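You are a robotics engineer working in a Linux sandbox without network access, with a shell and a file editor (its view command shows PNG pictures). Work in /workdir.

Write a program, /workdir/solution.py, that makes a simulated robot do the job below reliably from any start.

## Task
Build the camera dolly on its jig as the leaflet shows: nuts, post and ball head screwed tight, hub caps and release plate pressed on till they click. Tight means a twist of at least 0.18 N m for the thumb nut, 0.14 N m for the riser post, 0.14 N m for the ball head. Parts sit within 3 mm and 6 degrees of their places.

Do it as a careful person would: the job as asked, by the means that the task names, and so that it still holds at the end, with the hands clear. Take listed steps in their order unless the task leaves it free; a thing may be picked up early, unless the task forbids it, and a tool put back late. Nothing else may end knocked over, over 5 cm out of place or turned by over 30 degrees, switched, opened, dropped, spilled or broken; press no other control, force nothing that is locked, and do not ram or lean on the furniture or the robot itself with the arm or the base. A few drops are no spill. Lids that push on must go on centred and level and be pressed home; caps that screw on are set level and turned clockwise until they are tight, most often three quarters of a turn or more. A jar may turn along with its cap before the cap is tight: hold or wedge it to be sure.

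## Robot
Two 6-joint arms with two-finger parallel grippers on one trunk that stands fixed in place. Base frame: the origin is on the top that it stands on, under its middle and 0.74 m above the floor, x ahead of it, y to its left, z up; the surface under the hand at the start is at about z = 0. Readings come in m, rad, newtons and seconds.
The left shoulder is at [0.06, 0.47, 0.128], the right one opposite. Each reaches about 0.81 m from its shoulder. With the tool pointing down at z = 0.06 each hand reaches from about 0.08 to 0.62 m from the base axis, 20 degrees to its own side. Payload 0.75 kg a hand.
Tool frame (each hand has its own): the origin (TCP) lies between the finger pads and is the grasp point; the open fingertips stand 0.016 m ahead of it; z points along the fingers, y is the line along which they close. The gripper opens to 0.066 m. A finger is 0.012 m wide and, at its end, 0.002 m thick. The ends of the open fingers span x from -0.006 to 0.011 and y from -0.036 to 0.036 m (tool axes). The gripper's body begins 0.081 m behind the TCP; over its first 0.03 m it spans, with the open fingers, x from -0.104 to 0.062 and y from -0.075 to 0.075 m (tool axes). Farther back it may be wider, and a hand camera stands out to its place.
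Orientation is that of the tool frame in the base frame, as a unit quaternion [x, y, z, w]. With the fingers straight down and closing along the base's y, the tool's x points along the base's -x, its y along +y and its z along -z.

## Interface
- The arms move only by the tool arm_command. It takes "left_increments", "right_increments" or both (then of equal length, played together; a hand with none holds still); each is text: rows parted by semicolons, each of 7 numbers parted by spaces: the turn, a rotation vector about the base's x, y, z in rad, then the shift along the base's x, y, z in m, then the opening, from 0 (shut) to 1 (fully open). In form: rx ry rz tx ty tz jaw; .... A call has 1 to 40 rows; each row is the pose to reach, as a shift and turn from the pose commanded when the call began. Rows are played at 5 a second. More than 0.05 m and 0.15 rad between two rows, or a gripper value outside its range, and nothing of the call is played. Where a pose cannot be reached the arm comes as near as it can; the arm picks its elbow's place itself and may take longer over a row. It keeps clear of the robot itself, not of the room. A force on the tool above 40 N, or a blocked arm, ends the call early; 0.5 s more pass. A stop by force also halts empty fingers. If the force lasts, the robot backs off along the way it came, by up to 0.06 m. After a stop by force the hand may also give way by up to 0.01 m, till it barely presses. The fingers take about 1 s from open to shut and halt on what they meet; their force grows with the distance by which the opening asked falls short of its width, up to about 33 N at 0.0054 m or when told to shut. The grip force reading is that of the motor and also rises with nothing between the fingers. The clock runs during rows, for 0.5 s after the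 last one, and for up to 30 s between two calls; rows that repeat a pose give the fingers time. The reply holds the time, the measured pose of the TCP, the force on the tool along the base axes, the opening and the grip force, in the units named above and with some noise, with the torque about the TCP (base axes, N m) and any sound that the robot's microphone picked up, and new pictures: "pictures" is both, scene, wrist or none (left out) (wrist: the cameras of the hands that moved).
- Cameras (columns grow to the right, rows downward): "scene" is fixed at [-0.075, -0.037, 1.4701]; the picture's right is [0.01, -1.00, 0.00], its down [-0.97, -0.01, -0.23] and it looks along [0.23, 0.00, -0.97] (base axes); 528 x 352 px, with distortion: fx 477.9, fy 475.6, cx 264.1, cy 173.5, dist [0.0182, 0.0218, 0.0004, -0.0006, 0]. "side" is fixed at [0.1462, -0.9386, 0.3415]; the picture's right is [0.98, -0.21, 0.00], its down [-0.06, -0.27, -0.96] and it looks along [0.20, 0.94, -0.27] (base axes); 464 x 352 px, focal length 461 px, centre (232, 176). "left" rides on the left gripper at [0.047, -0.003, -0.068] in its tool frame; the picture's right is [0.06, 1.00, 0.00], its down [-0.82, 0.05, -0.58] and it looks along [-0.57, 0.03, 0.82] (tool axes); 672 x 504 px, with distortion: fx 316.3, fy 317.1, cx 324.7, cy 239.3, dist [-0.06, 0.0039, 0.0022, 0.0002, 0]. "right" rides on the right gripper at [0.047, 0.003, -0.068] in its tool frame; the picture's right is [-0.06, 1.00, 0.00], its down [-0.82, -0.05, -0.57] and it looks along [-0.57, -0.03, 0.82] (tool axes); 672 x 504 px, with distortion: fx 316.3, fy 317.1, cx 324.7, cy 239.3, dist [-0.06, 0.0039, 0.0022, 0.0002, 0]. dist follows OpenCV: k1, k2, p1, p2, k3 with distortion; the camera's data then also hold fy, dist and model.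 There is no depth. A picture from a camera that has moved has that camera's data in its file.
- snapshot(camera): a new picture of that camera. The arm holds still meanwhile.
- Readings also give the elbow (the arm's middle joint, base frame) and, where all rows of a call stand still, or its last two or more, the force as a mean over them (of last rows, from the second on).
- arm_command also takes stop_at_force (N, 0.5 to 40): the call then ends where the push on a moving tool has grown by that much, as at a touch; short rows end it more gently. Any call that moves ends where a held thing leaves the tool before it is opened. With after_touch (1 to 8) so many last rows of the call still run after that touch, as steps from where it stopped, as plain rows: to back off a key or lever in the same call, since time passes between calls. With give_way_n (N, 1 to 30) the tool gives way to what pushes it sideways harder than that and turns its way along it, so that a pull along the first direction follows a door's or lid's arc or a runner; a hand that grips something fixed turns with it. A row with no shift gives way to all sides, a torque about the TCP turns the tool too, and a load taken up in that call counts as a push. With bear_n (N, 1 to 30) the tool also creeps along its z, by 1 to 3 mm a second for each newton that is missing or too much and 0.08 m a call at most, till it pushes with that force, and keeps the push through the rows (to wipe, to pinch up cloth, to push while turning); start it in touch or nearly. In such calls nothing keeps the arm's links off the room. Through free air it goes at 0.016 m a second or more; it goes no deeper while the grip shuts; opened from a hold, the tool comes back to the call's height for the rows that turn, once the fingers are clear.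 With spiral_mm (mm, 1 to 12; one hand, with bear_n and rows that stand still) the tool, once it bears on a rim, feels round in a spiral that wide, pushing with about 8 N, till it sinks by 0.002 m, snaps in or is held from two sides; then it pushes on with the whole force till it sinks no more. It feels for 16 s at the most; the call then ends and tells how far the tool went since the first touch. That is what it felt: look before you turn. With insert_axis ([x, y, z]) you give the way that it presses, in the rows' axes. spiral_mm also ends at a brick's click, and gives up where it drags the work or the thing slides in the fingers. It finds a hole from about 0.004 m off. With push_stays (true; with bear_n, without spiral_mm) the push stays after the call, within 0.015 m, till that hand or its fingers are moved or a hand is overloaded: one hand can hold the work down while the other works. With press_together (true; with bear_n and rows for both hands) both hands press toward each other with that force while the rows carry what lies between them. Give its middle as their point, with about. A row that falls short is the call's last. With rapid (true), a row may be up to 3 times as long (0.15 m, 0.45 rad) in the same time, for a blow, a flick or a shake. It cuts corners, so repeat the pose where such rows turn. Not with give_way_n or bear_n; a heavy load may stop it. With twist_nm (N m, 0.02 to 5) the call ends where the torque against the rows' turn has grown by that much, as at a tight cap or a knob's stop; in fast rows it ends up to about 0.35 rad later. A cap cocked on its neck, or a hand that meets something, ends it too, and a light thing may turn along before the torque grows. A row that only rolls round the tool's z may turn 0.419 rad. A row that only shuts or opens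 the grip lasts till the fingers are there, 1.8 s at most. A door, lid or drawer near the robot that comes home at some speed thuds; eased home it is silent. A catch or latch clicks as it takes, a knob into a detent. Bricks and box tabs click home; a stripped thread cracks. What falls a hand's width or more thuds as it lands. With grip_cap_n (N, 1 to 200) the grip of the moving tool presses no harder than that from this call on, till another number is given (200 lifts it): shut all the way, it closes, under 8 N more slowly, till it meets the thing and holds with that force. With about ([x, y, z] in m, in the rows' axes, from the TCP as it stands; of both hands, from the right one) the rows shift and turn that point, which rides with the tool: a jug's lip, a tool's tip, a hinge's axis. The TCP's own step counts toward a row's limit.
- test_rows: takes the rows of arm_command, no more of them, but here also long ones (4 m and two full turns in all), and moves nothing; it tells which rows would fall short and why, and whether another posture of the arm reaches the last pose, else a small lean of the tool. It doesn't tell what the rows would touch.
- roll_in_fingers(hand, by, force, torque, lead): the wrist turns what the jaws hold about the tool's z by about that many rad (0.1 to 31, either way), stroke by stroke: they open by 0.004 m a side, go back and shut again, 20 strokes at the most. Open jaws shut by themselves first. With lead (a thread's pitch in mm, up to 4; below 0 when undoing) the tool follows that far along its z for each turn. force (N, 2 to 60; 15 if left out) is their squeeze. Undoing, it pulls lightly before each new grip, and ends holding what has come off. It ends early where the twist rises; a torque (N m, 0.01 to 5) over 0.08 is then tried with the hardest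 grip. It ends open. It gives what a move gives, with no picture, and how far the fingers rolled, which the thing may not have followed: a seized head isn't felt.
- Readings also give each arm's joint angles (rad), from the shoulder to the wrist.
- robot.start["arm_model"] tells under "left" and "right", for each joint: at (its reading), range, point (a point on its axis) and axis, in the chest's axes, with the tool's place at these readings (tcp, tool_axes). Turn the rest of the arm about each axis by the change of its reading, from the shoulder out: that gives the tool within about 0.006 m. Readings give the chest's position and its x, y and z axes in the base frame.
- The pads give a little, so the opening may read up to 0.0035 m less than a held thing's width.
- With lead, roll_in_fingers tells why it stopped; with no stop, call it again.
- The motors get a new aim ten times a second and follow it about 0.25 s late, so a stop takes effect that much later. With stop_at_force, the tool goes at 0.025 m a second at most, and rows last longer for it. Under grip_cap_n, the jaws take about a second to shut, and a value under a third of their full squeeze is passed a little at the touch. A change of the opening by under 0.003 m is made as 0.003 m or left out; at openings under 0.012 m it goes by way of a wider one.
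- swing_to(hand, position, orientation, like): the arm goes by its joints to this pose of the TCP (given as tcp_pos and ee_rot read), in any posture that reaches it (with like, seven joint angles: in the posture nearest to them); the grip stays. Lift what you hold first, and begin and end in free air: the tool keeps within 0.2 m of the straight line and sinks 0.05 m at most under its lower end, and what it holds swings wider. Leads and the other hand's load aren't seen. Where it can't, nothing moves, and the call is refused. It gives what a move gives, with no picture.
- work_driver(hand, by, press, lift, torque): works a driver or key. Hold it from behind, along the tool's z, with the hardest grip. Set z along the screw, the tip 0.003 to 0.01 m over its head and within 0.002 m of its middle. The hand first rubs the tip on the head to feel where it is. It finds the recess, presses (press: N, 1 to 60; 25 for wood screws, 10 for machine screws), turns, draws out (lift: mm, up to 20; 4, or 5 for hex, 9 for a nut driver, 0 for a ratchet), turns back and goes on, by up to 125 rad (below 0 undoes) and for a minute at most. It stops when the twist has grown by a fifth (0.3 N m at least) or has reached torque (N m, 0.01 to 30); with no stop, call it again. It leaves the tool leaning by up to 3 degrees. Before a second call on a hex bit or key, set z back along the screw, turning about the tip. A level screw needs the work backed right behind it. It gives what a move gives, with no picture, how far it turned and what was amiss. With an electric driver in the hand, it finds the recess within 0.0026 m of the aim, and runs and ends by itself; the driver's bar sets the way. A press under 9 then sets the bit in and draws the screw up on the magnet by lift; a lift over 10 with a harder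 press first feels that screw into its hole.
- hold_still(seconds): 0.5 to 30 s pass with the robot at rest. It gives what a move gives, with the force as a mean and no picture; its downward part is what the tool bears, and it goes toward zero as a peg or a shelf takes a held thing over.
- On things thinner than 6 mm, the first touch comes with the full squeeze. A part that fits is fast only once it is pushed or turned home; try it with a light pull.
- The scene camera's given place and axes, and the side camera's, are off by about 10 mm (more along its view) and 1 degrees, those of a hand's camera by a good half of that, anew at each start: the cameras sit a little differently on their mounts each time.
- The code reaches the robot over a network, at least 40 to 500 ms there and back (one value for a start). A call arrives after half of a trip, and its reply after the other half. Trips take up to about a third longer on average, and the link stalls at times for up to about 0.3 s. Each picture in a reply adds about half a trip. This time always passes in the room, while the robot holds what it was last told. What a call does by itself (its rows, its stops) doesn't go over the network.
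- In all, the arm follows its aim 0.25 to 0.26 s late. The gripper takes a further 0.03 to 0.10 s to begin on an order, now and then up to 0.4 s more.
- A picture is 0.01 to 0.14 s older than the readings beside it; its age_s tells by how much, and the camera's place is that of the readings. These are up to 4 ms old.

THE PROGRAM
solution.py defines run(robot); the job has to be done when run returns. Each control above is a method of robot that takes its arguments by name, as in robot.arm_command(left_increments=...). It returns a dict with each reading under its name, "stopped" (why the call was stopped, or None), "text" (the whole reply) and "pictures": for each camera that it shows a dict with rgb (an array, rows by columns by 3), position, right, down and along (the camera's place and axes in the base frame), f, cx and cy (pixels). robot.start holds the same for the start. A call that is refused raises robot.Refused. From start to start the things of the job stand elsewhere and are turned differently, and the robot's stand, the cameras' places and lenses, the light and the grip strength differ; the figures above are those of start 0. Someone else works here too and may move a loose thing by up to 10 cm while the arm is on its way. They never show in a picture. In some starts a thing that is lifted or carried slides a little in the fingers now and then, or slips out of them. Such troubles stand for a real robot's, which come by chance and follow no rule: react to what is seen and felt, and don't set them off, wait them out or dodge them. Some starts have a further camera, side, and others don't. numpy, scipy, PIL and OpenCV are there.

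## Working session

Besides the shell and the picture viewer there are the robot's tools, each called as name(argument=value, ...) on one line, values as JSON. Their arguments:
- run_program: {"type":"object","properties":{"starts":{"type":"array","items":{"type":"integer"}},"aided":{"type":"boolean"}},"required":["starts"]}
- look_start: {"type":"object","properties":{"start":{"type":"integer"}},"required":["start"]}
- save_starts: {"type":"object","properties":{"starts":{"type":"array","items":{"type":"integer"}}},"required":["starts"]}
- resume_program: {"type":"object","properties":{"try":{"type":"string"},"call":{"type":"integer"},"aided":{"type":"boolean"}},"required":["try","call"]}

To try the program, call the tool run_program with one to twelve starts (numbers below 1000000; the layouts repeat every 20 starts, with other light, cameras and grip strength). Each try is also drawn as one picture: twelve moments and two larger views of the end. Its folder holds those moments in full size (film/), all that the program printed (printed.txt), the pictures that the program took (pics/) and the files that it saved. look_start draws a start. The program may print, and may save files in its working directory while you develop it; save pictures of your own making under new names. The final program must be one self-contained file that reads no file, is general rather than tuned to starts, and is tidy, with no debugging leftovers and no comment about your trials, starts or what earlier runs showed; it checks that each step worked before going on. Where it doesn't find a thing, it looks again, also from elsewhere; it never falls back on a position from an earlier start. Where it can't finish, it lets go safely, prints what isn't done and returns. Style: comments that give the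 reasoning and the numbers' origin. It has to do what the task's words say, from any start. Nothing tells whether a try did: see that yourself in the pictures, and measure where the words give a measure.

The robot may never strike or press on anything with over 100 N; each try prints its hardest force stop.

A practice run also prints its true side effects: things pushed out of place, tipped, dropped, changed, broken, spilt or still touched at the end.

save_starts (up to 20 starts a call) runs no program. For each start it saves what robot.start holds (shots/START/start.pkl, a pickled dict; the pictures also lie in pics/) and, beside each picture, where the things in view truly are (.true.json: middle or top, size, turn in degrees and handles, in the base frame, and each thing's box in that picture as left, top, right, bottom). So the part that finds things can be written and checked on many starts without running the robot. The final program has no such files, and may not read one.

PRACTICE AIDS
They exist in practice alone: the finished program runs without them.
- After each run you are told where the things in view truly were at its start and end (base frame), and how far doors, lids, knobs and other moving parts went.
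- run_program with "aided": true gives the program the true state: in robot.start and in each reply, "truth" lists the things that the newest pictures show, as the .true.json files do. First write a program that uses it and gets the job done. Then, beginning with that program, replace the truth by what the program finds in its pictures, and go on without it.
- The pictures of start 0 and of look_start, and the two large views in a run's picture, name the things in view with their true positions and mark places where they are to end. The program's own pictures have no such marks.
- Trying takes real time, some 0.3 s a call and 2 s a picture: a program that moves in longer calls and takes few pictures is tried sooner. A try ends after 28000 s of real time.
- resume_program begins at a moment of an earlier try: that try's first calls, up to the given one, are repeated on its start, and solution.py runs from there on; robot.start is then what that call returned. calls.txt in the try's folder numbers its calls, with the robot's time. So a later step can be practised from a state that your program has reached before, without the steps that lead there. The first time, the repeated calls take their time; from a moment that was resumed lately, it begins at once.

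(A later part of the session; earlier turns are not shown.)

```bash
cd /workdir; cat src/f_kind.py src/g_scene.py
```

```text
# ---------------------------------------------------------------------------------------------
# The kinds of part: how they can lie and how they can be held
# ---------------------------------------------------------------------------------------------

STEEPEST = 58 * DEG     # tilted further, the hand meets the bench before the fingers meet a part


class Grasp:
    """The tool's pose T on a part: the pads' point pad (mm, tool frame) comes to at (mm, part
    frame), the fingers close along y and are pitched about it (degrees) from straight behind.
    Some grasps can mount the part. With some it is set down tipped, to fall flat by itself."""

    def __init__(self, at, y, pitch, width, pad=(3, 0, 11), cost=0.0, mounts=False, behind=EZ,
                 tip=None):
        R = axes(rot(y * pitch * DEG) @ -behind, y)
        self.T = pose(R, (at - R @ pad) * MM)
        self.width, self.cost, self.mounts, self.tip = width * MM, cost, mounts, tip


class Kind:
    """turns map the shape onto itself, and twins nearly do. rests are the directions in the
    part that point up where it can be set down; others are those in which it may be found."""

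    def __init__(self, name, shape, tint, turns, grasps, rests, others=(), twins=(), torque=0):
        self.name, self.shape, self.tint, self.torque = name, shape, tint, torque
        self.round, self.reversible = len(turns) > 4, turns[-1][2, 2] < 0
        self.turns, self.twins = (np.array([pose(R, shape.middle - R @ shape.middle) for R in Rs])
                                  for Rs in (turns, twins))
        self.grasps = [g for g in grasps if all(
            clearance(shape, np.eye(4), *finger, MM) > 0
            for finger in fingers(g.T, g.width + 3 * MM))]
        self.rests = [unit(up) for up in rests]
        self.ups = self.rests + [unit(up) for up in others]

    def lying(self, up, count):
        """Orientations with that direction up, all round the compass."""
        R = turn_onto(up, EZ) if up[2] > -0.999 else rot(EY * np.pi)
        same = sum(norm(turn[:3, :3] @ up - up) < 1e-3 for turn in self.turns)
        return [rot(EZ * 2 * np.pi * k / count) @ R for k in range(max(count // same, 1))]

    def levelled(self, T):
        """A round part's pose, spun so that its y axis is level."""
        if not self.round or abs(T[2, 2]) > 0.999:
            return T
        return pose(axes(T[:3, 2], np.cross(EZ, T[:3, 2])), T[:3, 3])


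def leaning(degrees, towards=EX):
    return EZ * np.cos(degrees * DEG) + towards * np.sin(degrees * DEG)


SPINS = [rot(EZ * k * 15 * DEG) for k in range(24)]
HALF_TURNS = [rot(axis * np.pi) for axis in (0 * EZ, EZ, EY, EX)]
PITCHES = range(-180, 180, 15)
ON_AXIS = (0, 0, 10)    # what is to be screwed is held on the axis that the wrist rolls about

# An axle that lies on its side is rolled past its tipping point (36 degrees) and let go.
AXLES = Kind('axle', AXLE, silver, HALF_TURNS,
             [Grasp((x, 0, 10.5), EY, pitch, 22, cost=abs(x) / 40, mounts=not x and abs(pitch) < 20)
              for x in (0, 14, -14, 27, -27) for pitch in (0, 15, -15, 35, -35)]
             + [Grasp((x, 5, 8), EZ, 0, 16, cost=abs(x) / 40, behind=EY,
                      tip=pose(rot(EX * 44 * DEG))) for x in (0, 20, -20)]
             + [Grasp((x, 0, 8), EY, 0, 8, pad=(3, 0, 13), cost=2) for x in (46, -46)],
             [EZ], [EY])
NUTS = Kind('thumb nut', NUT, red, SPINS,
            [Grasp((0, 0, 10), EY, 0, 28, ON_AXIS, mounts=True)]
            + [Grasp((0, 0, 9.5 if abs(pitch) <= 90 else 6.3), EY, pitch, 28, (3, 0, 12))
               for pitch in PITCHES],
            [EZ, EX, -EX], [leaning(a) for a in (25, 50, 130, 155, 180)], HALF_TURNS[2:3], 0.18)
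# Wheels and caps go on with the hand leaning outward and its camera over the pin.
WHEELS = Kind('wheel', WHEEL, orange, SPINS + [R @ HALF_TURNS[2] for R in SPINS],
              [Grasp((0, 0, 11), EY, pitch, 52, (3, 0, 8), mounts=-80 < pitch < -40)
               for pitch in range(-90, 90, 15)], [EZ, EX, -EX])
CAPS = Kind('hub cap', CAP, black, SPINS,
            [Grasp((0, 0, 8), EY, pitch, 16.3, (3.5, 0, 12.5), mounts=-80 < pitch < -40)
             for pitch in PITCHES], [EZ, EX, -EX], [-EZ], HALF_TURNS[2:3])
POSTS = Kind('riser post', POST, silver, SPINS,
             [Grasp((0, 0, 25), EY, 0, 24.8, ON_AXIS, mounts=True)]
             + [Grasp((0, 0, 21), EY, pitch, 24.8, (3, 0, 10)) for pitch in PITCHES],
             [EZ, EX, -EX], [], HALF_TURNS[2:3], 0.14)
# The ball head lies on its base's rim and its clamp's edge, 78 degrees from upright.
HEADS = Kind('ball head', HEAD, black, HALF_TURNS[:2],
             [Grasp((0, 0, 50), y, 0, width, ON_AXIS, mounts=True)
              for y, width in ((EY, 43.4), (EX, 46.7))]
             + [Grasp((0, 0, 50), y, pitch, width, (3, 0, 9), cost=1.5)
                for y, width in ((EY, 43.4), (EX, 46.7)) for pitch in PITCHES]
             + [Grasp((0, 0, 20), R[:, 0], pitch * s, 34.2, (3, 0, 10))
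                for R in SPINS[:12] for pitch in (42, 50, 65, 80, 130) for s in (1, -1)],
             [EZ] + [leaning(78, way) for way in (EX, EY, -EX, -EY)],
             [-EZ, leaning(68, unit(EX + EY)), leaning(68, unit(EX - EY))], [rot(EZ * 90 * DEG)],
             0.14)
# The plate goes on held by its ends, where the clamp's stops are lower than its rails.
PLATES = Kind('release plate', PLATE, blue, HALF_TURNS[:2],
              [Grasp((0, 0, 7), EX, 0, 40, (3, 0, 12.6), mounts=True)]
              + [Grasp((0, 0, 7), y, pitch, width, (3, 0, 14))
                 for y, width in ((EY, 34), (EX, 40)) for pitch in PITCHES],
              [EZ, EX, EY, -EX, -EY], [leaning(a, way) for a in (22, 162) for way in (EX, EY)],
              [rot(EZ * 90 * DEG), *HALF_TURNS[2:]])
DECKS = Kind('deck', DECK, lambda rgb: np.maximum(black(rgb), silver(rgb)), HALF_TURNS[:1], [], [])
COUNTS = {AXLES: 2, NUTS: 2, WHEELS: 4, CAPS: 4, POSTS: 1, HEADS: 1, PLATES: 1}


class Part:
    def __init__(self, kind, T):
        self.kind, self.shape, self.T, self.mounted = kind, kind.shape, T, False

    @property
    def middle(self):
        return carry(self.T, self.shape.middle)


# ---------------------------------------------------------------------------------------------
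# The scene: what is where, and the ways through it
# ---------------------------------------------------------------------------------------------

# Hand poses (x, y, z in mm and yaw in degrees; mirrored for the right hand) from which the
# cameras, looking straight down, show every spot of the mat and round it at least twice.
SURVEY = [(-10, 100, 190, 180), (70, 90, 220, 180), (80, 330, 200, -90), (10, 370, 220, -120),
          (-50, 300, 190, 0), (-20, 290, 200, 120)]
WORK_AREA = np.array([0.30, 0.56])
Match = collections.namedtuple('Match', 'T score weight')
AMPLE = 25 * MM     # room kept on the way: fast moves cut their corners by a centimetre or more


class Scene:
    def __init__(self, robot):
        self.arms = [Arm(robot, 'left'), Arm(robot, 'right')]
        self.parts, self.deck, self.leaflet = [], Part(DECKS, np.eye(4)), pose(p=[0.17, 0, 0])
        self.decoys = []        # things that looked like parts and are none
        self.taken = []         # spots of the mat that turned out not to be free
        self.failures = collections.Counter()       # by (arm, grasp)
        self.last_seen = {}     # by kind: where a part that went missing was last

    def other(self, arm):
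        return self.arms[arm is self.arms[0]]

    def loose(self, kind):
        return [part for part in self.parts if part.kind is kind and not part.mounted]

    # -- room to move -------------------------------------------------------------------------

    def fixtures(self):
        return [(shape, np.eye(4)) for shape in (JIG, *CRADLES)] + [(DECK, self.deck.T)]

    def obstacles(self, arm, but=None, other_arm=True):
        other = self.other(arm)
        return [*self.fixtures(), (LEAFLET, self.leaflet), (STAND, arm.base),
                *(other.body(other.q, other.width) if other_arm else []),
                *[(part.shape, part.T) for part in self.parts if part is not but]]

    def room(self, movers, things, enough, skim=0.0):
        """The movers' least gap to the things and (with skim added) to the ground, as far as it
        is under enough. The bulk of hand and arm is known less well, and is given 6 mm more."""
        centres = np.array([carry(T, shape.middle) for shape, T in things])
        radii = np.array([shape.radius for shape, _ in things])
        for shape, T in movers:
            more = 6 * MM if shape in (HAND, FOREARM) else 0
            P = carry(T, shape.probes)
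            height = (P[:, 2] - ground(P, 2 * MM)).min() - more
            enough = min(enough, height + skim * (height > -MM / 2))
            apart = np.linalg.norm(centres - carry(T, shape.middle), axis=1) - radii - shape.radius
            for k in np.flatnonzero(apart < enough + more):
                if enough > 0:
                    enough = clearance(shape, T, *things[k], enough + more) - more
        return enough

    def travel(self, arm, T, **options):
        """Takes the tool to T by the lowest way that has ample room."""
        goal, start = arm.solve(T), arm.tool()
        if goal is None:
            raise Trouble('a pose is out of reach')
        things, width = self.obstacles(arm, arm.held), max(arm.width, arm.jaw)

        def room_at(q):
            load = [(arm.held.shape, arm.tool(q) @ arm.grip)] if arm.held else []
            return self.room(arm.body(q, width) + load, things, AMPLE)

        ends, ways = [(start[:3, 3], room_at(arm.q)), (T[:3, 3], room_at(goal))], []
        # Any but a short way passes over whatever may have been moved into it: wheels are tallest.
        short = norm(gap(T, start)[:2]) < 0.04
        for height in [0] * short + [0.1, 0.125, 0.15, 0.18, 0.21, 0.25, 0.29]:
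            stops = [arm.solve(arm.drawn_in(shifted(end, EZ * (height - end[2, 3]))), 0)
                     for end in (start, T) if end[2, 3] < height - 0.01]
            stops = [arm.q] + [q for q in stops if q is not None] + [goal]
            path = [q for a, b in zip(stops, stops[1:]) for q in arm.joint_path(a, b)]
            # Near its ends, the way can't have much more room than they have.
            lack = max(min(AMPLE, *[room + norm(arm.tool(q)[:3, 3] - p) / 3 for p, room in ends])
                       - room_at(q) for q in path)
            ways.append((lack, height, path))
            if lack < 3 * MM:
                break
        lack, _, path = min(ways)
        if lack > 18 * MM:
            raise Trouble('there is no clear way')
        arm.expect(arm.follow(path, **options))

    def park(self, arm):
        """Puts an idle arm out of the other's way."""
        T = arm.tool()
        if T[1, 3] * arm.side < 0.27 or T[2, 3] < 0.12:
            R = turn_onto(T[:3, 2], -EZ) @ T[:3, :3]
            R = R if arm.solve(pose(R, [0, 0.33 * arm.side, 0.17])) is not None else DOWN
            self.travel(arm, pose(R, [0, 0.33 * arm.side, 0.17]))

    # -- looking ------------------------------------------------------------------------------

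    def picture(self, arm, free=True):
        view, other = arm.view(free), self.other(arm)
        view.robot = [*other.body(other.q, other.width), (STAND, arm.base)]
        return view

    def evidence(self, view, tint, but=None):
        """For each pixel, from -1 to 1, whether it shows something unknown of that tint."""
        like = [*fingers(view.tool, view.width), (LEAFLET, self.leaflet)]
        unlike = []
        (like if tint is black else unlike).extend([*view.robot, (DECK, self.deck.T)])
        (like if tint is orange else unlike).extend(self.fixtures()[:-1])
        for part in self.parts:
            if part is not but:
                (like if part.kind.tint is tint else unlike).append((part.shape, part.T))
        e = 2 * tint(view.smooth) - 1
        e = np.where(silhouette(view, unlike), np.maximum(e, 0), e)
        return np.where(grown(silhouette(view, like), 2), 0, e).astype(np.float32)

    def blockers(self, point, but=None):
        things = [*self.fixtures(), *[(p.shape, p.T) for p in self.parts if p is not but]]
        return [(shape, T) for shape, T in things if shape not in CRADLES
                and norm(carry(T, shape.middle) - point) < shape.radius + 0.05]

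    def match(self, kind, T, seen, cov, blockers, reaches=(8, 6, 4, 3, 2, 2)):
        """Fits a part to views and their evidence. Of two fits to one thing, the one that
        accounts for more edge weighs more."""
        T, edges, length = fit(kind.shape, kind.tint, T, [v for v, _ in seen], cov, reaches,
                               blockers)
        pro, told = np.sum([agreement(*pair, kind.shape, T) for pair in seen], axis=0)
        filled = max(pro, 0) / (told + 20)
        return Match(T, np.sqrt(edges * length / (length + 5) * filled),
                     (edges - 0.3) * length * filled)

    def guesses(self, kind, view, evidence, pixel, raised):
        """The likeliest ways in which a part could lie at a pixel, by its silhouette."""
        shape = kind.shape

        def lying_at(pixel, R):
            T = pose(R, EZ * 0.02 - R @ shape.middle)
            for _ in range(2):
                height = carry(T, shape.middle)[2]
                T = pose(R, view.on_level([pixel], height)[0] - R @ shape.middle)
                T = shifted(T, EZ * (DECK_Z - carry(T, shape.corners)[:, 2].min())) \
                    if raised else rested(shape, T)
            return T

        distance = norm(view.on_level([pixel], 0.02)[0] - view.T[:3, 3])
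        scale = 20 / (shape.radius * view.f / distance)     # the part spans about 40 pixels
        patch = cv2.warpAffine(cv2.GaussianBlur(evidence, (0, 0), 0.4 / scale),
                               np.c_[np.eye(2) * scale, 44 - pixel * scale], (89, 89))
        found = []
        for up in kind.ups:
            tried = []
            for R in kind.lying(up, 32 if kind is AXLES else 16):
                inside = silhouette(view, [(shape, lying_at(pixel, R))], (61, 61),
                                    pixel - 30 / scale, scale)
                stencil = np.float32(1.5 * inside - 0.5 * grown(inside, 3))
                _, score, _, (x, y) = cv2.minMaxLoc(cv2.matchTemplate(patch, stencil, cv2.TM_CCORR))
                told = np.abs(stencil) * (0.3 + 0.7 * np.abs(patch[y:y + 61, x:x + 61]))
                tried.append((score / (told.sum() + 1), R, np.array([x, y]) - 14))
            found += sorted(tried, key=lambda f: -f[0])[:3]
        least = max(0.4, max(f[0] for f in found) - 0.15)
        return [lying_at(pixel + shift / scale, R) for score, R, shift in found if score > least]

    def seated(self, kind, T, seen, blockers):
        """A fit made exact by the ground, if the part stands on it: flat, where that fits."""
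        shape, down = kind.shape, rested(kind.shape, T)
        if abs(down[2, 3] - T[2, 3]) > 4 * MM:
            return T
        free = self.match(kind, down, seen, spread(3, 0.5, 3, 4), blockers)
        up = T[2, :3]
        face = unit(np.round(up) if not kind.round else
                    up * ([0, 0, 1] if abs(up[2]) > 0.7 else [1, 1, 0]))
        if angle(up, face) < 12 * DEG:
            R = turn_onto(T[:3, :3] @ face, EZ) @ T[:3, :3]
            flat = rested(shape, pose(R, carry(T, shape.middle) - R @ shape.middle))
            flat = self.match(kind, flat, seen, spread(3, 0.1, 0.2, 4), blockers)
            if flat.weight > 0.85 * free.weight:
                return flat.T
        return free.T

    def best_views(self, seen, p):
        return sorted((pair for pair in seen if in_sight(pair[0], p[None])[0]),
                      key=lambda pair: norm(pair[0].T[:3, 3] - p))[:3]

    def spot_in_cradles(self, views):
        """Notes the wheels and caps that lie in their cradles, the caps' mouths to the deck."""
        for kind, cradles in ((WHEELS, CRADLES[:4]), (CAPS, CRADLES[4:])):
            seen = [(view, self.evidence(view, kind.tint)) for view in views]
            for cradle in cradles:
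                R = axes(EY * np.sign(cradle.middle[1]), EX)
                T = rested(kind.shape, pose(R, cradle.middle - R @ kind.shape.middle))
                pairs = self.best_views(seen, T[:3, 3])
                if pairs:
                    found = self.match(kind, T, pairs, spread(1.5, 0.2, 1, 3), [], (4, 3, 2, 2))
                    if found.score > 0.5:
                        self.parts.append(Part(kind, found.T))

    def spot(self, kind, views):
        """Looks for the parts of a kind that aren't known, and notes those that it finds."""
        wanted = COUNTS[kind] - sum(part.kind is kind for part in self.parts)
        seen = [(view, self.evidence(view, kind.tint)) for view in views] if wanted else []
        size = np.sort(kind.shape.high - kind.shape.low)
        blobs, found, tried = [], [], []
        for view, evidence in seen:
            mask = cv2.morphologyEx(np.uint8(evidence > 0), cv2.MORPH_OPEN, np.ones((3, 3)))
            mask = cv2.morphologyEx(mask, cv2.MORPH_CLOSE, np.ones((5, 5)))
            _, _, stats, centres = cv2.connectedComponentsWithStats(mask)
            for area, pixel in zip(stats[1:, 4], centres[1:]):
                p = view.on_level([pixel], 0.02)[0]
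                distance = norm(p - view.T[:3, 3])
                share = area / (view.f / distance) ** 2 / (0.65 * size[1] * size[2])
                if np.all(np.abs(p[:2]) < WORK_AREA) and distance < 0.42 and 0.2 < share < 4:
                    blobs.append((distance + 0.2 * abs(np.log(share)), p, view, evidence, pixel))
        for _, p, view, evidence, pixel in sorted(blobs, key=lambda blob: blob[0]):
            near = lambda q: norm((p - q)[:2]) < 0.8 * kind.shape.radius
            if sum(map(near, tried)) > 2 or any(near(part.middle) and score > 0.7
                                                for score, part in found):
                continue
            tried.append(p)
            guesses = self.guesses(kind, view, evidence, pixel, False)
            if np.all(np.abs(view.on_level([pixel], 0.055)[0, :2]) < [0.1, 0.05]):
                guesses += self.guesses(kind, view, evidence, pixel, True)
            pairs, blockers = self.best_views(seen, p) or [(view, evidence)], self.blockers(p)
            fits = [self.match(kind, T, pairs, spread(5, 4, 10, 10), blockers) for T in guesses]
            best = max(fits, key=lambda f: f.weight, default=None)
            if best and best.score > 0.5:
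                part = Part(kind, self.seated(kind, best.T, pairs, blockers))
                # Other things lie about on the bench, so far from the mat a fit counts less.
                beyond = np.max(np.abs(part.middle[:2]) - MAT_HALF) > 0.06
                decoy = any(k is kind and norm(q - part.middle) < 0.012 for k, q in self.decoys)
                found.append((best.score - 0.12 * beyond - 0.3 * decoy, part))
        for score, part in sorted(found, key=lambda f: -f[0]):
            if all(norm(part.middle - known.middle) > 0.8 * kind.shape.radius
                   for known in self.loose(kind)):
                trace('spot', kind.name, '%.2f' % score, part.middle * 1e3, part.T[2, :3], wanted)
                if wanted and score > 0.47:
                    self.parts.append(part)
                    wanted -= 1
                elif not wanted:
                    self.decoys.append((kind, part.middle))
        return found

    def track(self, part, views, cov, wider, lying=False):
        """Follows a part into new views, trying further afield if it isn't where it was. For
        one that lies about, the ground and its twins are heeded. Returns if it was found."""
        kind, blockers = part.kind, self.blockers(part.middle, part)
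        seen = [(view, self.evidence(view, kind.tint, part)) for view in views]
        best = self.match(kind, part.T, seen, cov, blockers)
        first = best.score
        if best.score < 0.62:
            steps = np.random.default_rng(0).multivariate_normal(np.zeros(6), wider, 24)
            other = max((self.match(kind, nudged(part.T, step), seen, cov + wider, blockers,
                                    (16, 12, 8, 6, 4, 3, 2, 2)) for step in steps),
                        key=lambda f: f.score)
            best = other if other.score > best.score + 0.05 else best
        for twin in [twin for twin in kind.twins if lying or twin[2, 2] > 0]:
            other = self.match(kind, best.T @ twin, seen, cov, blockers)
            trace('   twin %.1f %.1f' % (best.weight, other.weight))
            best = other if other.weight > 1.1 * abs(best.weight) else best
        T = self.seated(kind, best.T, seen, blockers) if lying else best.T
        trace('  track', kind.name, '%.2f %.2f' % (first, best.score), gap(T, part.T) * 1e3, 'tilt %.1f' % (angle(T[:3, 2], EZ) / DEG))
        picture_of(views[-1], part.shape, T, kind.name + ' %.2f' % best.score)
        if best.score > 0.42:
            part.T = T
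        return best.score > 0.42

    def track_lying(self, part, view):
        return self.track(part, [view], spread(3, 1.5, 4, 6), spread(7, 1, 3, 12), True)

    def track_deck(self, views):
        """The deck has some play in its jig, and a knock can leave it riding on the jig's wall.
        So a poor fit is started anew from all round, with more freedom."""
        blockers = [(part.shape, part.T) for part in self.parts] + [(JIG, np.eye(4))]

        def fitted(T, cov):
            return fit(DECK, DECKS.tint, T, views, cov, (8, 6, 4, 3, 2, 2), blockers)

        level = pose(turn_onto(self.deck.T[:3, 2], EZ) @ self.deck.T[:3, :3],
                     self.deck.T[:3, 3] * [1, 1, 0])
        T, edges, length = fitted(level, spread(1, 0.05, 0.05, 0.7))
        if edges < 0.4:
            other = max((fitted(pose(rot(EZ * yaw * DEG), EY * y * MM), spread(2, 1, 2, 1.5))
                         for y, yaw in itertools.product((-4, -2, 0, 2, 4), (-2, 0, 2))),
                        key=lambda f: f[1])
            trace('  deck first %.2f other %.2f' % (edges, other[1]))
            T, edges, length = other if other[1] > edges + 0.15 else (T, edges, length)
        trace('  deck %.2f %.0f' % (edges, length), gap(T, np.eye(4)) * 1e3)
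        picture_of(views[0], DECK, T, 'deck %.2f' % edges)
        if edges > 0.25:
            for part in self.parts:
                part.T = T @ inv(self.deck.T) @ part.T if part.mounted else part.T
            self.deck.T = T

    def find_leaflet(self, views):
        """Fits the card's foot, then its ends, to where paper begins in the pictures."""
        papers = [silver(view.smooth) for view in views]

        def step(T, inner, outer):
            total = 0
            for view, paper in zip(views, papers):
                pixels = view.project(carry(T, np.array([inner, outer])))
                ok = np.all((pixels > 0) & (pixels < np.array(paper.shape[::-1]) - 1), (0, 2))
                x, y = pixels[:, ok].astype(int).T
                total += (paper[y, x] @ [1, -1]).sum()
            return total

        up, foot = leaning(29), np.outer(np.linspace(-0.15, 0.15, 40), EY)
        T = max((pose(rot(EZ * yaw * DEG), EX * x) for yaw in range(-9, 10)
                 for x in np.arange(0.14, 0.26, 0.003)),
                key=lambda T: step(T, foot + up * 0.004, foot - EX * 0.003))
        side = np.outer(np.linspace(0.005, 0.12, 30), up)
        inner, outer = (np.r_[side + EY * y, side - EY * y] for y in (0.206, 0.214))
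        self.leaflet = max((T @ pose(p=EY * y) for y in np.arange(-0.15, 0.15, 0.003)),
                           key=lambda T: step(T, inner, outer))

    def tour(self, arms):
        """Pictures of the whole work area, which also calibrate the arms."""
        views = []
        for arm in arms:
            self.park(self.other(arm))
            for x, y, z, yaw in SURVEY:
                R = rot(EZ * yaw * arm.side * DEG) @ rot(EY * 30 * DEG) @ DOWN
                self.travel(arm, arm.drawn_in(pose(R, np.array([x, y * arm.side, z]) * MM)),
                            picture=True)
                views.append(self.picture(arm))
        for view in views:
            if not view.on_grid:
                view.arm.locate(view, True)
        return views

    def look_at(self, arm, point, distance, unlike=()):
        """A view of a point, past the fingers, from another side than the views given."""
        things, choices = self.obstacles(arm), []
        ray = np.array([0, -np.sin(14 * DEG), np.cos(14 * DEG)])
        for spin, tilt in itertools.product(SPINS[::2], (-15, 0, 20)):
            C = pose(spin @ rot(EY * tilt * DEG) @ DOWN) @ arm.camera
            sight = C[:3, :3] @ ray
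            T = pose(C[:3, :3], point - sight * distance) @ inv(arm.camera)
            q = arm.solve(T, 0.15)
            if q is not None:
                parallax = min([angle(sight, point - v.T[:3, 3]) for v in unlike], default=1)
                choices.append((np.abs(q - arm.q).max() + 12 * max(0.7 - parallax, 0), T, q))
        for _, T, q in sorted(choices, key=lambda c: c[0]):
            if self.room(arm.body(q, arm.jaw), things, 0.02) >= 0.015:
                self.travel(arm, T, picture=True)
                return self.picture(arm)
        return None

    def look_round(self, point, distance):
        """Two views of a point, by the nearer arm."""
        arm = min(self.arms, key=lambda a: norm(carry(a.base, a.shoulder) - point))
        self.park(self.other(arm))
        arm.jaw, views = OPEN, []
        for _ in range(2):
            view = self.look_at(arm, point, distance, views)
            views += [view] if view else []
        return views

    def survey(self):
        for arm in self.arms:
            self.picture(arm)
            arm.resync()
        views = self.tour(self.arms)
        self.find_leaflet(views)
        self.track_deck(views)
        self.spot_in_cradles(views)
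        for kind in (WHEELS, NUTS, PLATES, AXLES, POSTS, CAPS, HEADS):
            self.spot(kind, views)

    def search(self, kind, near):
        """Finds a part that isn't known: round where it was last, or else anywhere."""
        known = len(self.loose(kind))
        for views in ([lambda: self.look_round(near * [1, 1, 0], 0.27)] * (near is not None)
                      + [lambda: self.tour(self.arms)]):
            self.spot(kind, views())
            if len(self.loose(kind)) > known:
                return
        raise Trouble(f'no {kind.name} is to be seen')
```

```bash
cd /workdir; cat src/h_plan.py
```

```text
# ---------------------------------------------------------------------------------------------
# Planning: which hand takes a part how, and where it is set down to be taken anew
# ---------------------------------------------------------------------------------------------

# A way to hold a part where it is. turn is the part's symmetry that the grasp is used with, and
# slack is how far each finger stands off before it closes.
Way = collections.namedtuple('Way', 'cost arm grasp turn tool slack')
# What it costs to get a part onto its seat from some hold, and where it is set down next, if so.
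Onward = collections.namedtuple('Onward', 'cost place')
SET_DOWN_COST = 4
HOVER = 45 * MM
SPOTS = [np.array([x, y * s, 0]) * MM for s in (1, -1) for x, y in [(-118, 55), (0, 105)] + [
    (x, y) for x in (-110, -42, 0, 55, 105) for y in (115, 185, 275, 340) if x or y > 200]]


class Seat:
    """A part's place: its pose on its bearer, how far out from there (mm) the two first meet,
    and how far out it still is when it has slid on and has to be screwed or pressed."""

    def __init__(self, kind, bearer, T, entry, stop=0.0):
        self.kind, self.bearer, self.on_bearer = kind, bearer, T
        self.entry, self.stop = entry * MM, stop * MM

    @property
    def T(self):
        return self.bearer.T @ self.on_bearer

    def out(self, by):
        return self.T @ pose(p=EZ * by)

    def offset(self, T):
        """How far a part's pose is off the seat's axis, out along it, and askew."""
        D = inv(self.T) @ T
        if self.kind.reversible and D[2, 2] < 0:
            D = D @ self.kind.turns[-1]
        return norm(D[:2, 3]), D[2, 3], angle(D[:3, 2], EZ)

    def bears(self, part):
        """Whether a part is some of the way on."""
        off, out, askew = self.offset(part.T)
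        return off < 3.5 * MM and -3 * MM < out < self.entry - 1.5 * MM and askew < 12 * DEG

    def rests(self, part):
        """Whether a part lies squarely on the seat, if perhaps not down in it."""
        off, out, askew = self.offset(part.T)
        return off < 2 * MM and out < self.entry + 1.5 * MM and askew < 10 * DEG

    def is_home(self, part):
        """The task allows 3 mm and 6 degrees."""
        off, out, askew = self.offset(part.T)
        return max(off, abs(out)) < 2.5 * MM and askew < 5.5 * DEG


class Planner(Scene):
    def backed(self, arm, tool, by=HOVER, lean=12 * DEG):
        T = shifted(tool, -tool[:3, 2] * by)
        return arm.leaned(T, lean if arm.solve(T) is not None else 12 * DEG)

    def strain(self, arm, tool, lean):
        """The tool's pose, leaned if need be, and how awkward it is; None if out of reach."""
        leaned = arm.leaned(tool, lean)
        q = arm.solve(leaned, 0.15)
        if q is None or q[2] < arm.crook + 0.22:
            return None
        margins = np.r_[q - arm.limits[:, 0], arm.limits[:, 1] - q, q[4] - 0.2, q[2] - arm.crook]
        return leaned, (20 * angle(leaned[:3, 2], tool[:3, 2]) + 0.1 * abs(q[5])
                        + 8 * np.sum(np.maximum(0.6 - margins, 0) ** 2))

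    def elbow_room(self, arm, grasp, tool, things):
        """The slack that leaves the fingers most room on their way in, and that room."""
        poses = [arm.solve(self.backed(arm, tool, by)) for by in (0, 12 * MM, 27 * MM, HOVER)]
        best = (0, 0)
        for slack in (5 * MM, 3.5 * MM, 2 * MM) if all(q is not None for q in poses) else ():
            room = slack
            for q in poses:
                if room > best[1]:
                    room = self.room(arm.body(q, min(grasp.width + 2 * slack, OPEN)), things,
                                     room, 4 * MM)
            best = max(best, (slack, room), key=lambda b: b[1])
            if room == slack:
                break
        return best

    def way(self, arm, grasp, part, poses, limit=np.inf, seat=None):
        """The best way to hold a part with a grasp at any of the (turn, pose) given, or None."""
        options, best, screw = [], None, seat and part.kind.torque
        for turn, T in poses:
            tool = T @ grasp.T
            tilt = np.arccos(np.clip(-tool[2, 2], -1, 1))
            cost = grasp.cost + (tilt / (35 * DEG)) ** 2 + 6 * tool[2, 1] ** 2
            level = abs(tool[2, 1]) < 0.6 or grasp.tip is not None
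            if tilt < STEEPEST and level and cost < limit:
                reach = self.strain(arm, tool, (2.5 if screw else 4) * DEG)
                if reach and screw:     # the first stroke must be long enough to catch the thread
                    roll = arm.roll(arm.solve(reach[0]))
                    reach = (reach[0], reach[1] + 0.5 * (roll + 3)) if roll < 0 else None
                if reach:
                    options.append((cost + reach[1], turn, reach[0]))
        things = [(shape, T) for shape, T in self.obstacles(arm, part, other_arm=False)
                  if not seat or shape is not seat.bearer.shape] if options else []
        for cost, turn, tool in sorted(options, key=lambda option: option[0]):
            if cost < limit:
                slack, room = self.elbow_room(arm, grasp, tool, things)
                cost += (5 - room / MM) ** 2 / 3
                if room > 0.3 * MM and cost < limit:
                    best, limit = Way(cost, arm, grasp, turn, tool, slack), cost
        return best

    def way_at(self, arm, grasp, part, T, limit=np.inf, setting_down=False):
        poses = [(turn, T @ turn) for turn in part.kind.turns]
        if setting_down and grasp.tip is not None:
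            poses = [(turn, rested(part.shape, T @ grasp.tip)) for turn, T in poses]
        return self.way(arm, grasp, part, poses, limit)

    def way_on(self, arm, grasp, part, seat):
        """A screwed part may go on at any angle."""
        turns = [pose(R) for R in SPINS] if part.kind.torque else part.kind.turns
        return self.way(arm, grasp, part, [(turn, seat.T @ turn) for turn in turns],
                        seat=seat) if grasp.mounts else None

    def places(self, part, rests):
        """Poses on free spots of the mat in which a part can be set down."""
        things = self.obstacles(self.arms[0], part, other_arm=False)
        places = [rested(part.shape, pose(R, spot - R @ part.shape.middle))
                  for spot in SPOTS if all(norm(spot - p) > 0.04 for p in self.taken)
                  for up in rests for R in part.kind.lying(up, 8)]
        return [part.kind.levelled(T) for T in places
                if np.all(np.abs(carry(T, part.shape.corners)[:, :2]) < MAT_HALF - 5 * MM)
                and self.room([(part.shape, T)], things, 12 * MM, 13 * MM) >= 12 * MM]

    def via_set_down(self, part, onward, rests, holds):
        """What each of the holds costs if the part is set down and then goes on as in onward."""
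        places = []
        for T in self.places(part, rests):
            cost = np.inf
            for (arm, grasp), rest in sorted(onward.items(), key=lambda item: item[1].cost):
                way = self.way_at(arm, grasp, part, T, cost - rest.cost)
                cost = way.cost + rest.cost if way else cost
            # The middle of the mat is where a part that falls is least likely to be lost.
            places.append(Onward(cost + SET_DOWN_COST + 2 * norm(T[:2, 3]), T))
        found = {}
        for cost, T in sorted(places, key=lambda place: place.cost):
            for arm, grasp in holds if cost < np.inf else ():
                limit = found[arm, grasp].cost - 0.5 if (arm, grasp) in found else np.inf
                way = self.way_at(arm, grasp, part, T, limit - cost, True)
                if way:
                    found[arm, grasp] = Onward(cost + way.cost, T)
        return found

    def plan(self, seat, parts, arms):
        """The part to take for a seat, the way to take it, and where to set it down, if at all."""
        kind = seat.kind
        holds = list(itertools.product(self.arms, kind.grasps))
        picks, plans = {}, []
        for part in parts:
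            part.T = kind.levelled(part.T)
            ways = [self.way_at(*hold, part, part.T) for hold in holds]
            picks[part] = {(way.arm, way.grasp): way for way in ways if way}
        for set_downs in range(3):
            for part in parts:
                ways = [self.way_on(*hold, part, seat) for hold in holds if hold[0] in arms]
                onward = {(way.arm, way.grasp): Onward(way.cost, None) for way in ways if way}
                if set_downs == 2:
                    onward = self.via_set_down(part, onward, kind.rests[:1], holds)
                if set_downs:
                    onward = self.via_set_down(part, onward, kind.rests if set_downs == 2
                                               else kind.rests[:1], picks[part])
                # A way that has failed before counts for less each time. A part beside the jig
                # goes first, before others are mounted over it.
                urge = 3 * (abs(part.middle[1]) < 0.11)
                plans += [(way.cost + onward[hold].cost + 2 * self.failures[hold] - urge,
                           set_downs, part, way, onward[hold].place)
                          for hold, way in picks[part].items() if hold in onward]
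            best = min(plans, key=lambda plan: plan[0], default=None)
            if best and best[0] < (9, 30, np.inf)[set_downs]:
                trace('plan', kind.name, best[1], '%.1f' % best[0], best[3].arm.name, 'pick %.1f slack %.1f tilt %.0f' % (best[3].cost, best[3].slack * 1e3, angle(best[3].tool[:3, 2], -EZ) / DEG), best[2].middle * 1e3, None if best[4] is None else best[4][:3, 3] * 1e3)
                return best[2:]
        raise Trouble(f'there is no way to take a {kind.name} to its place')
```

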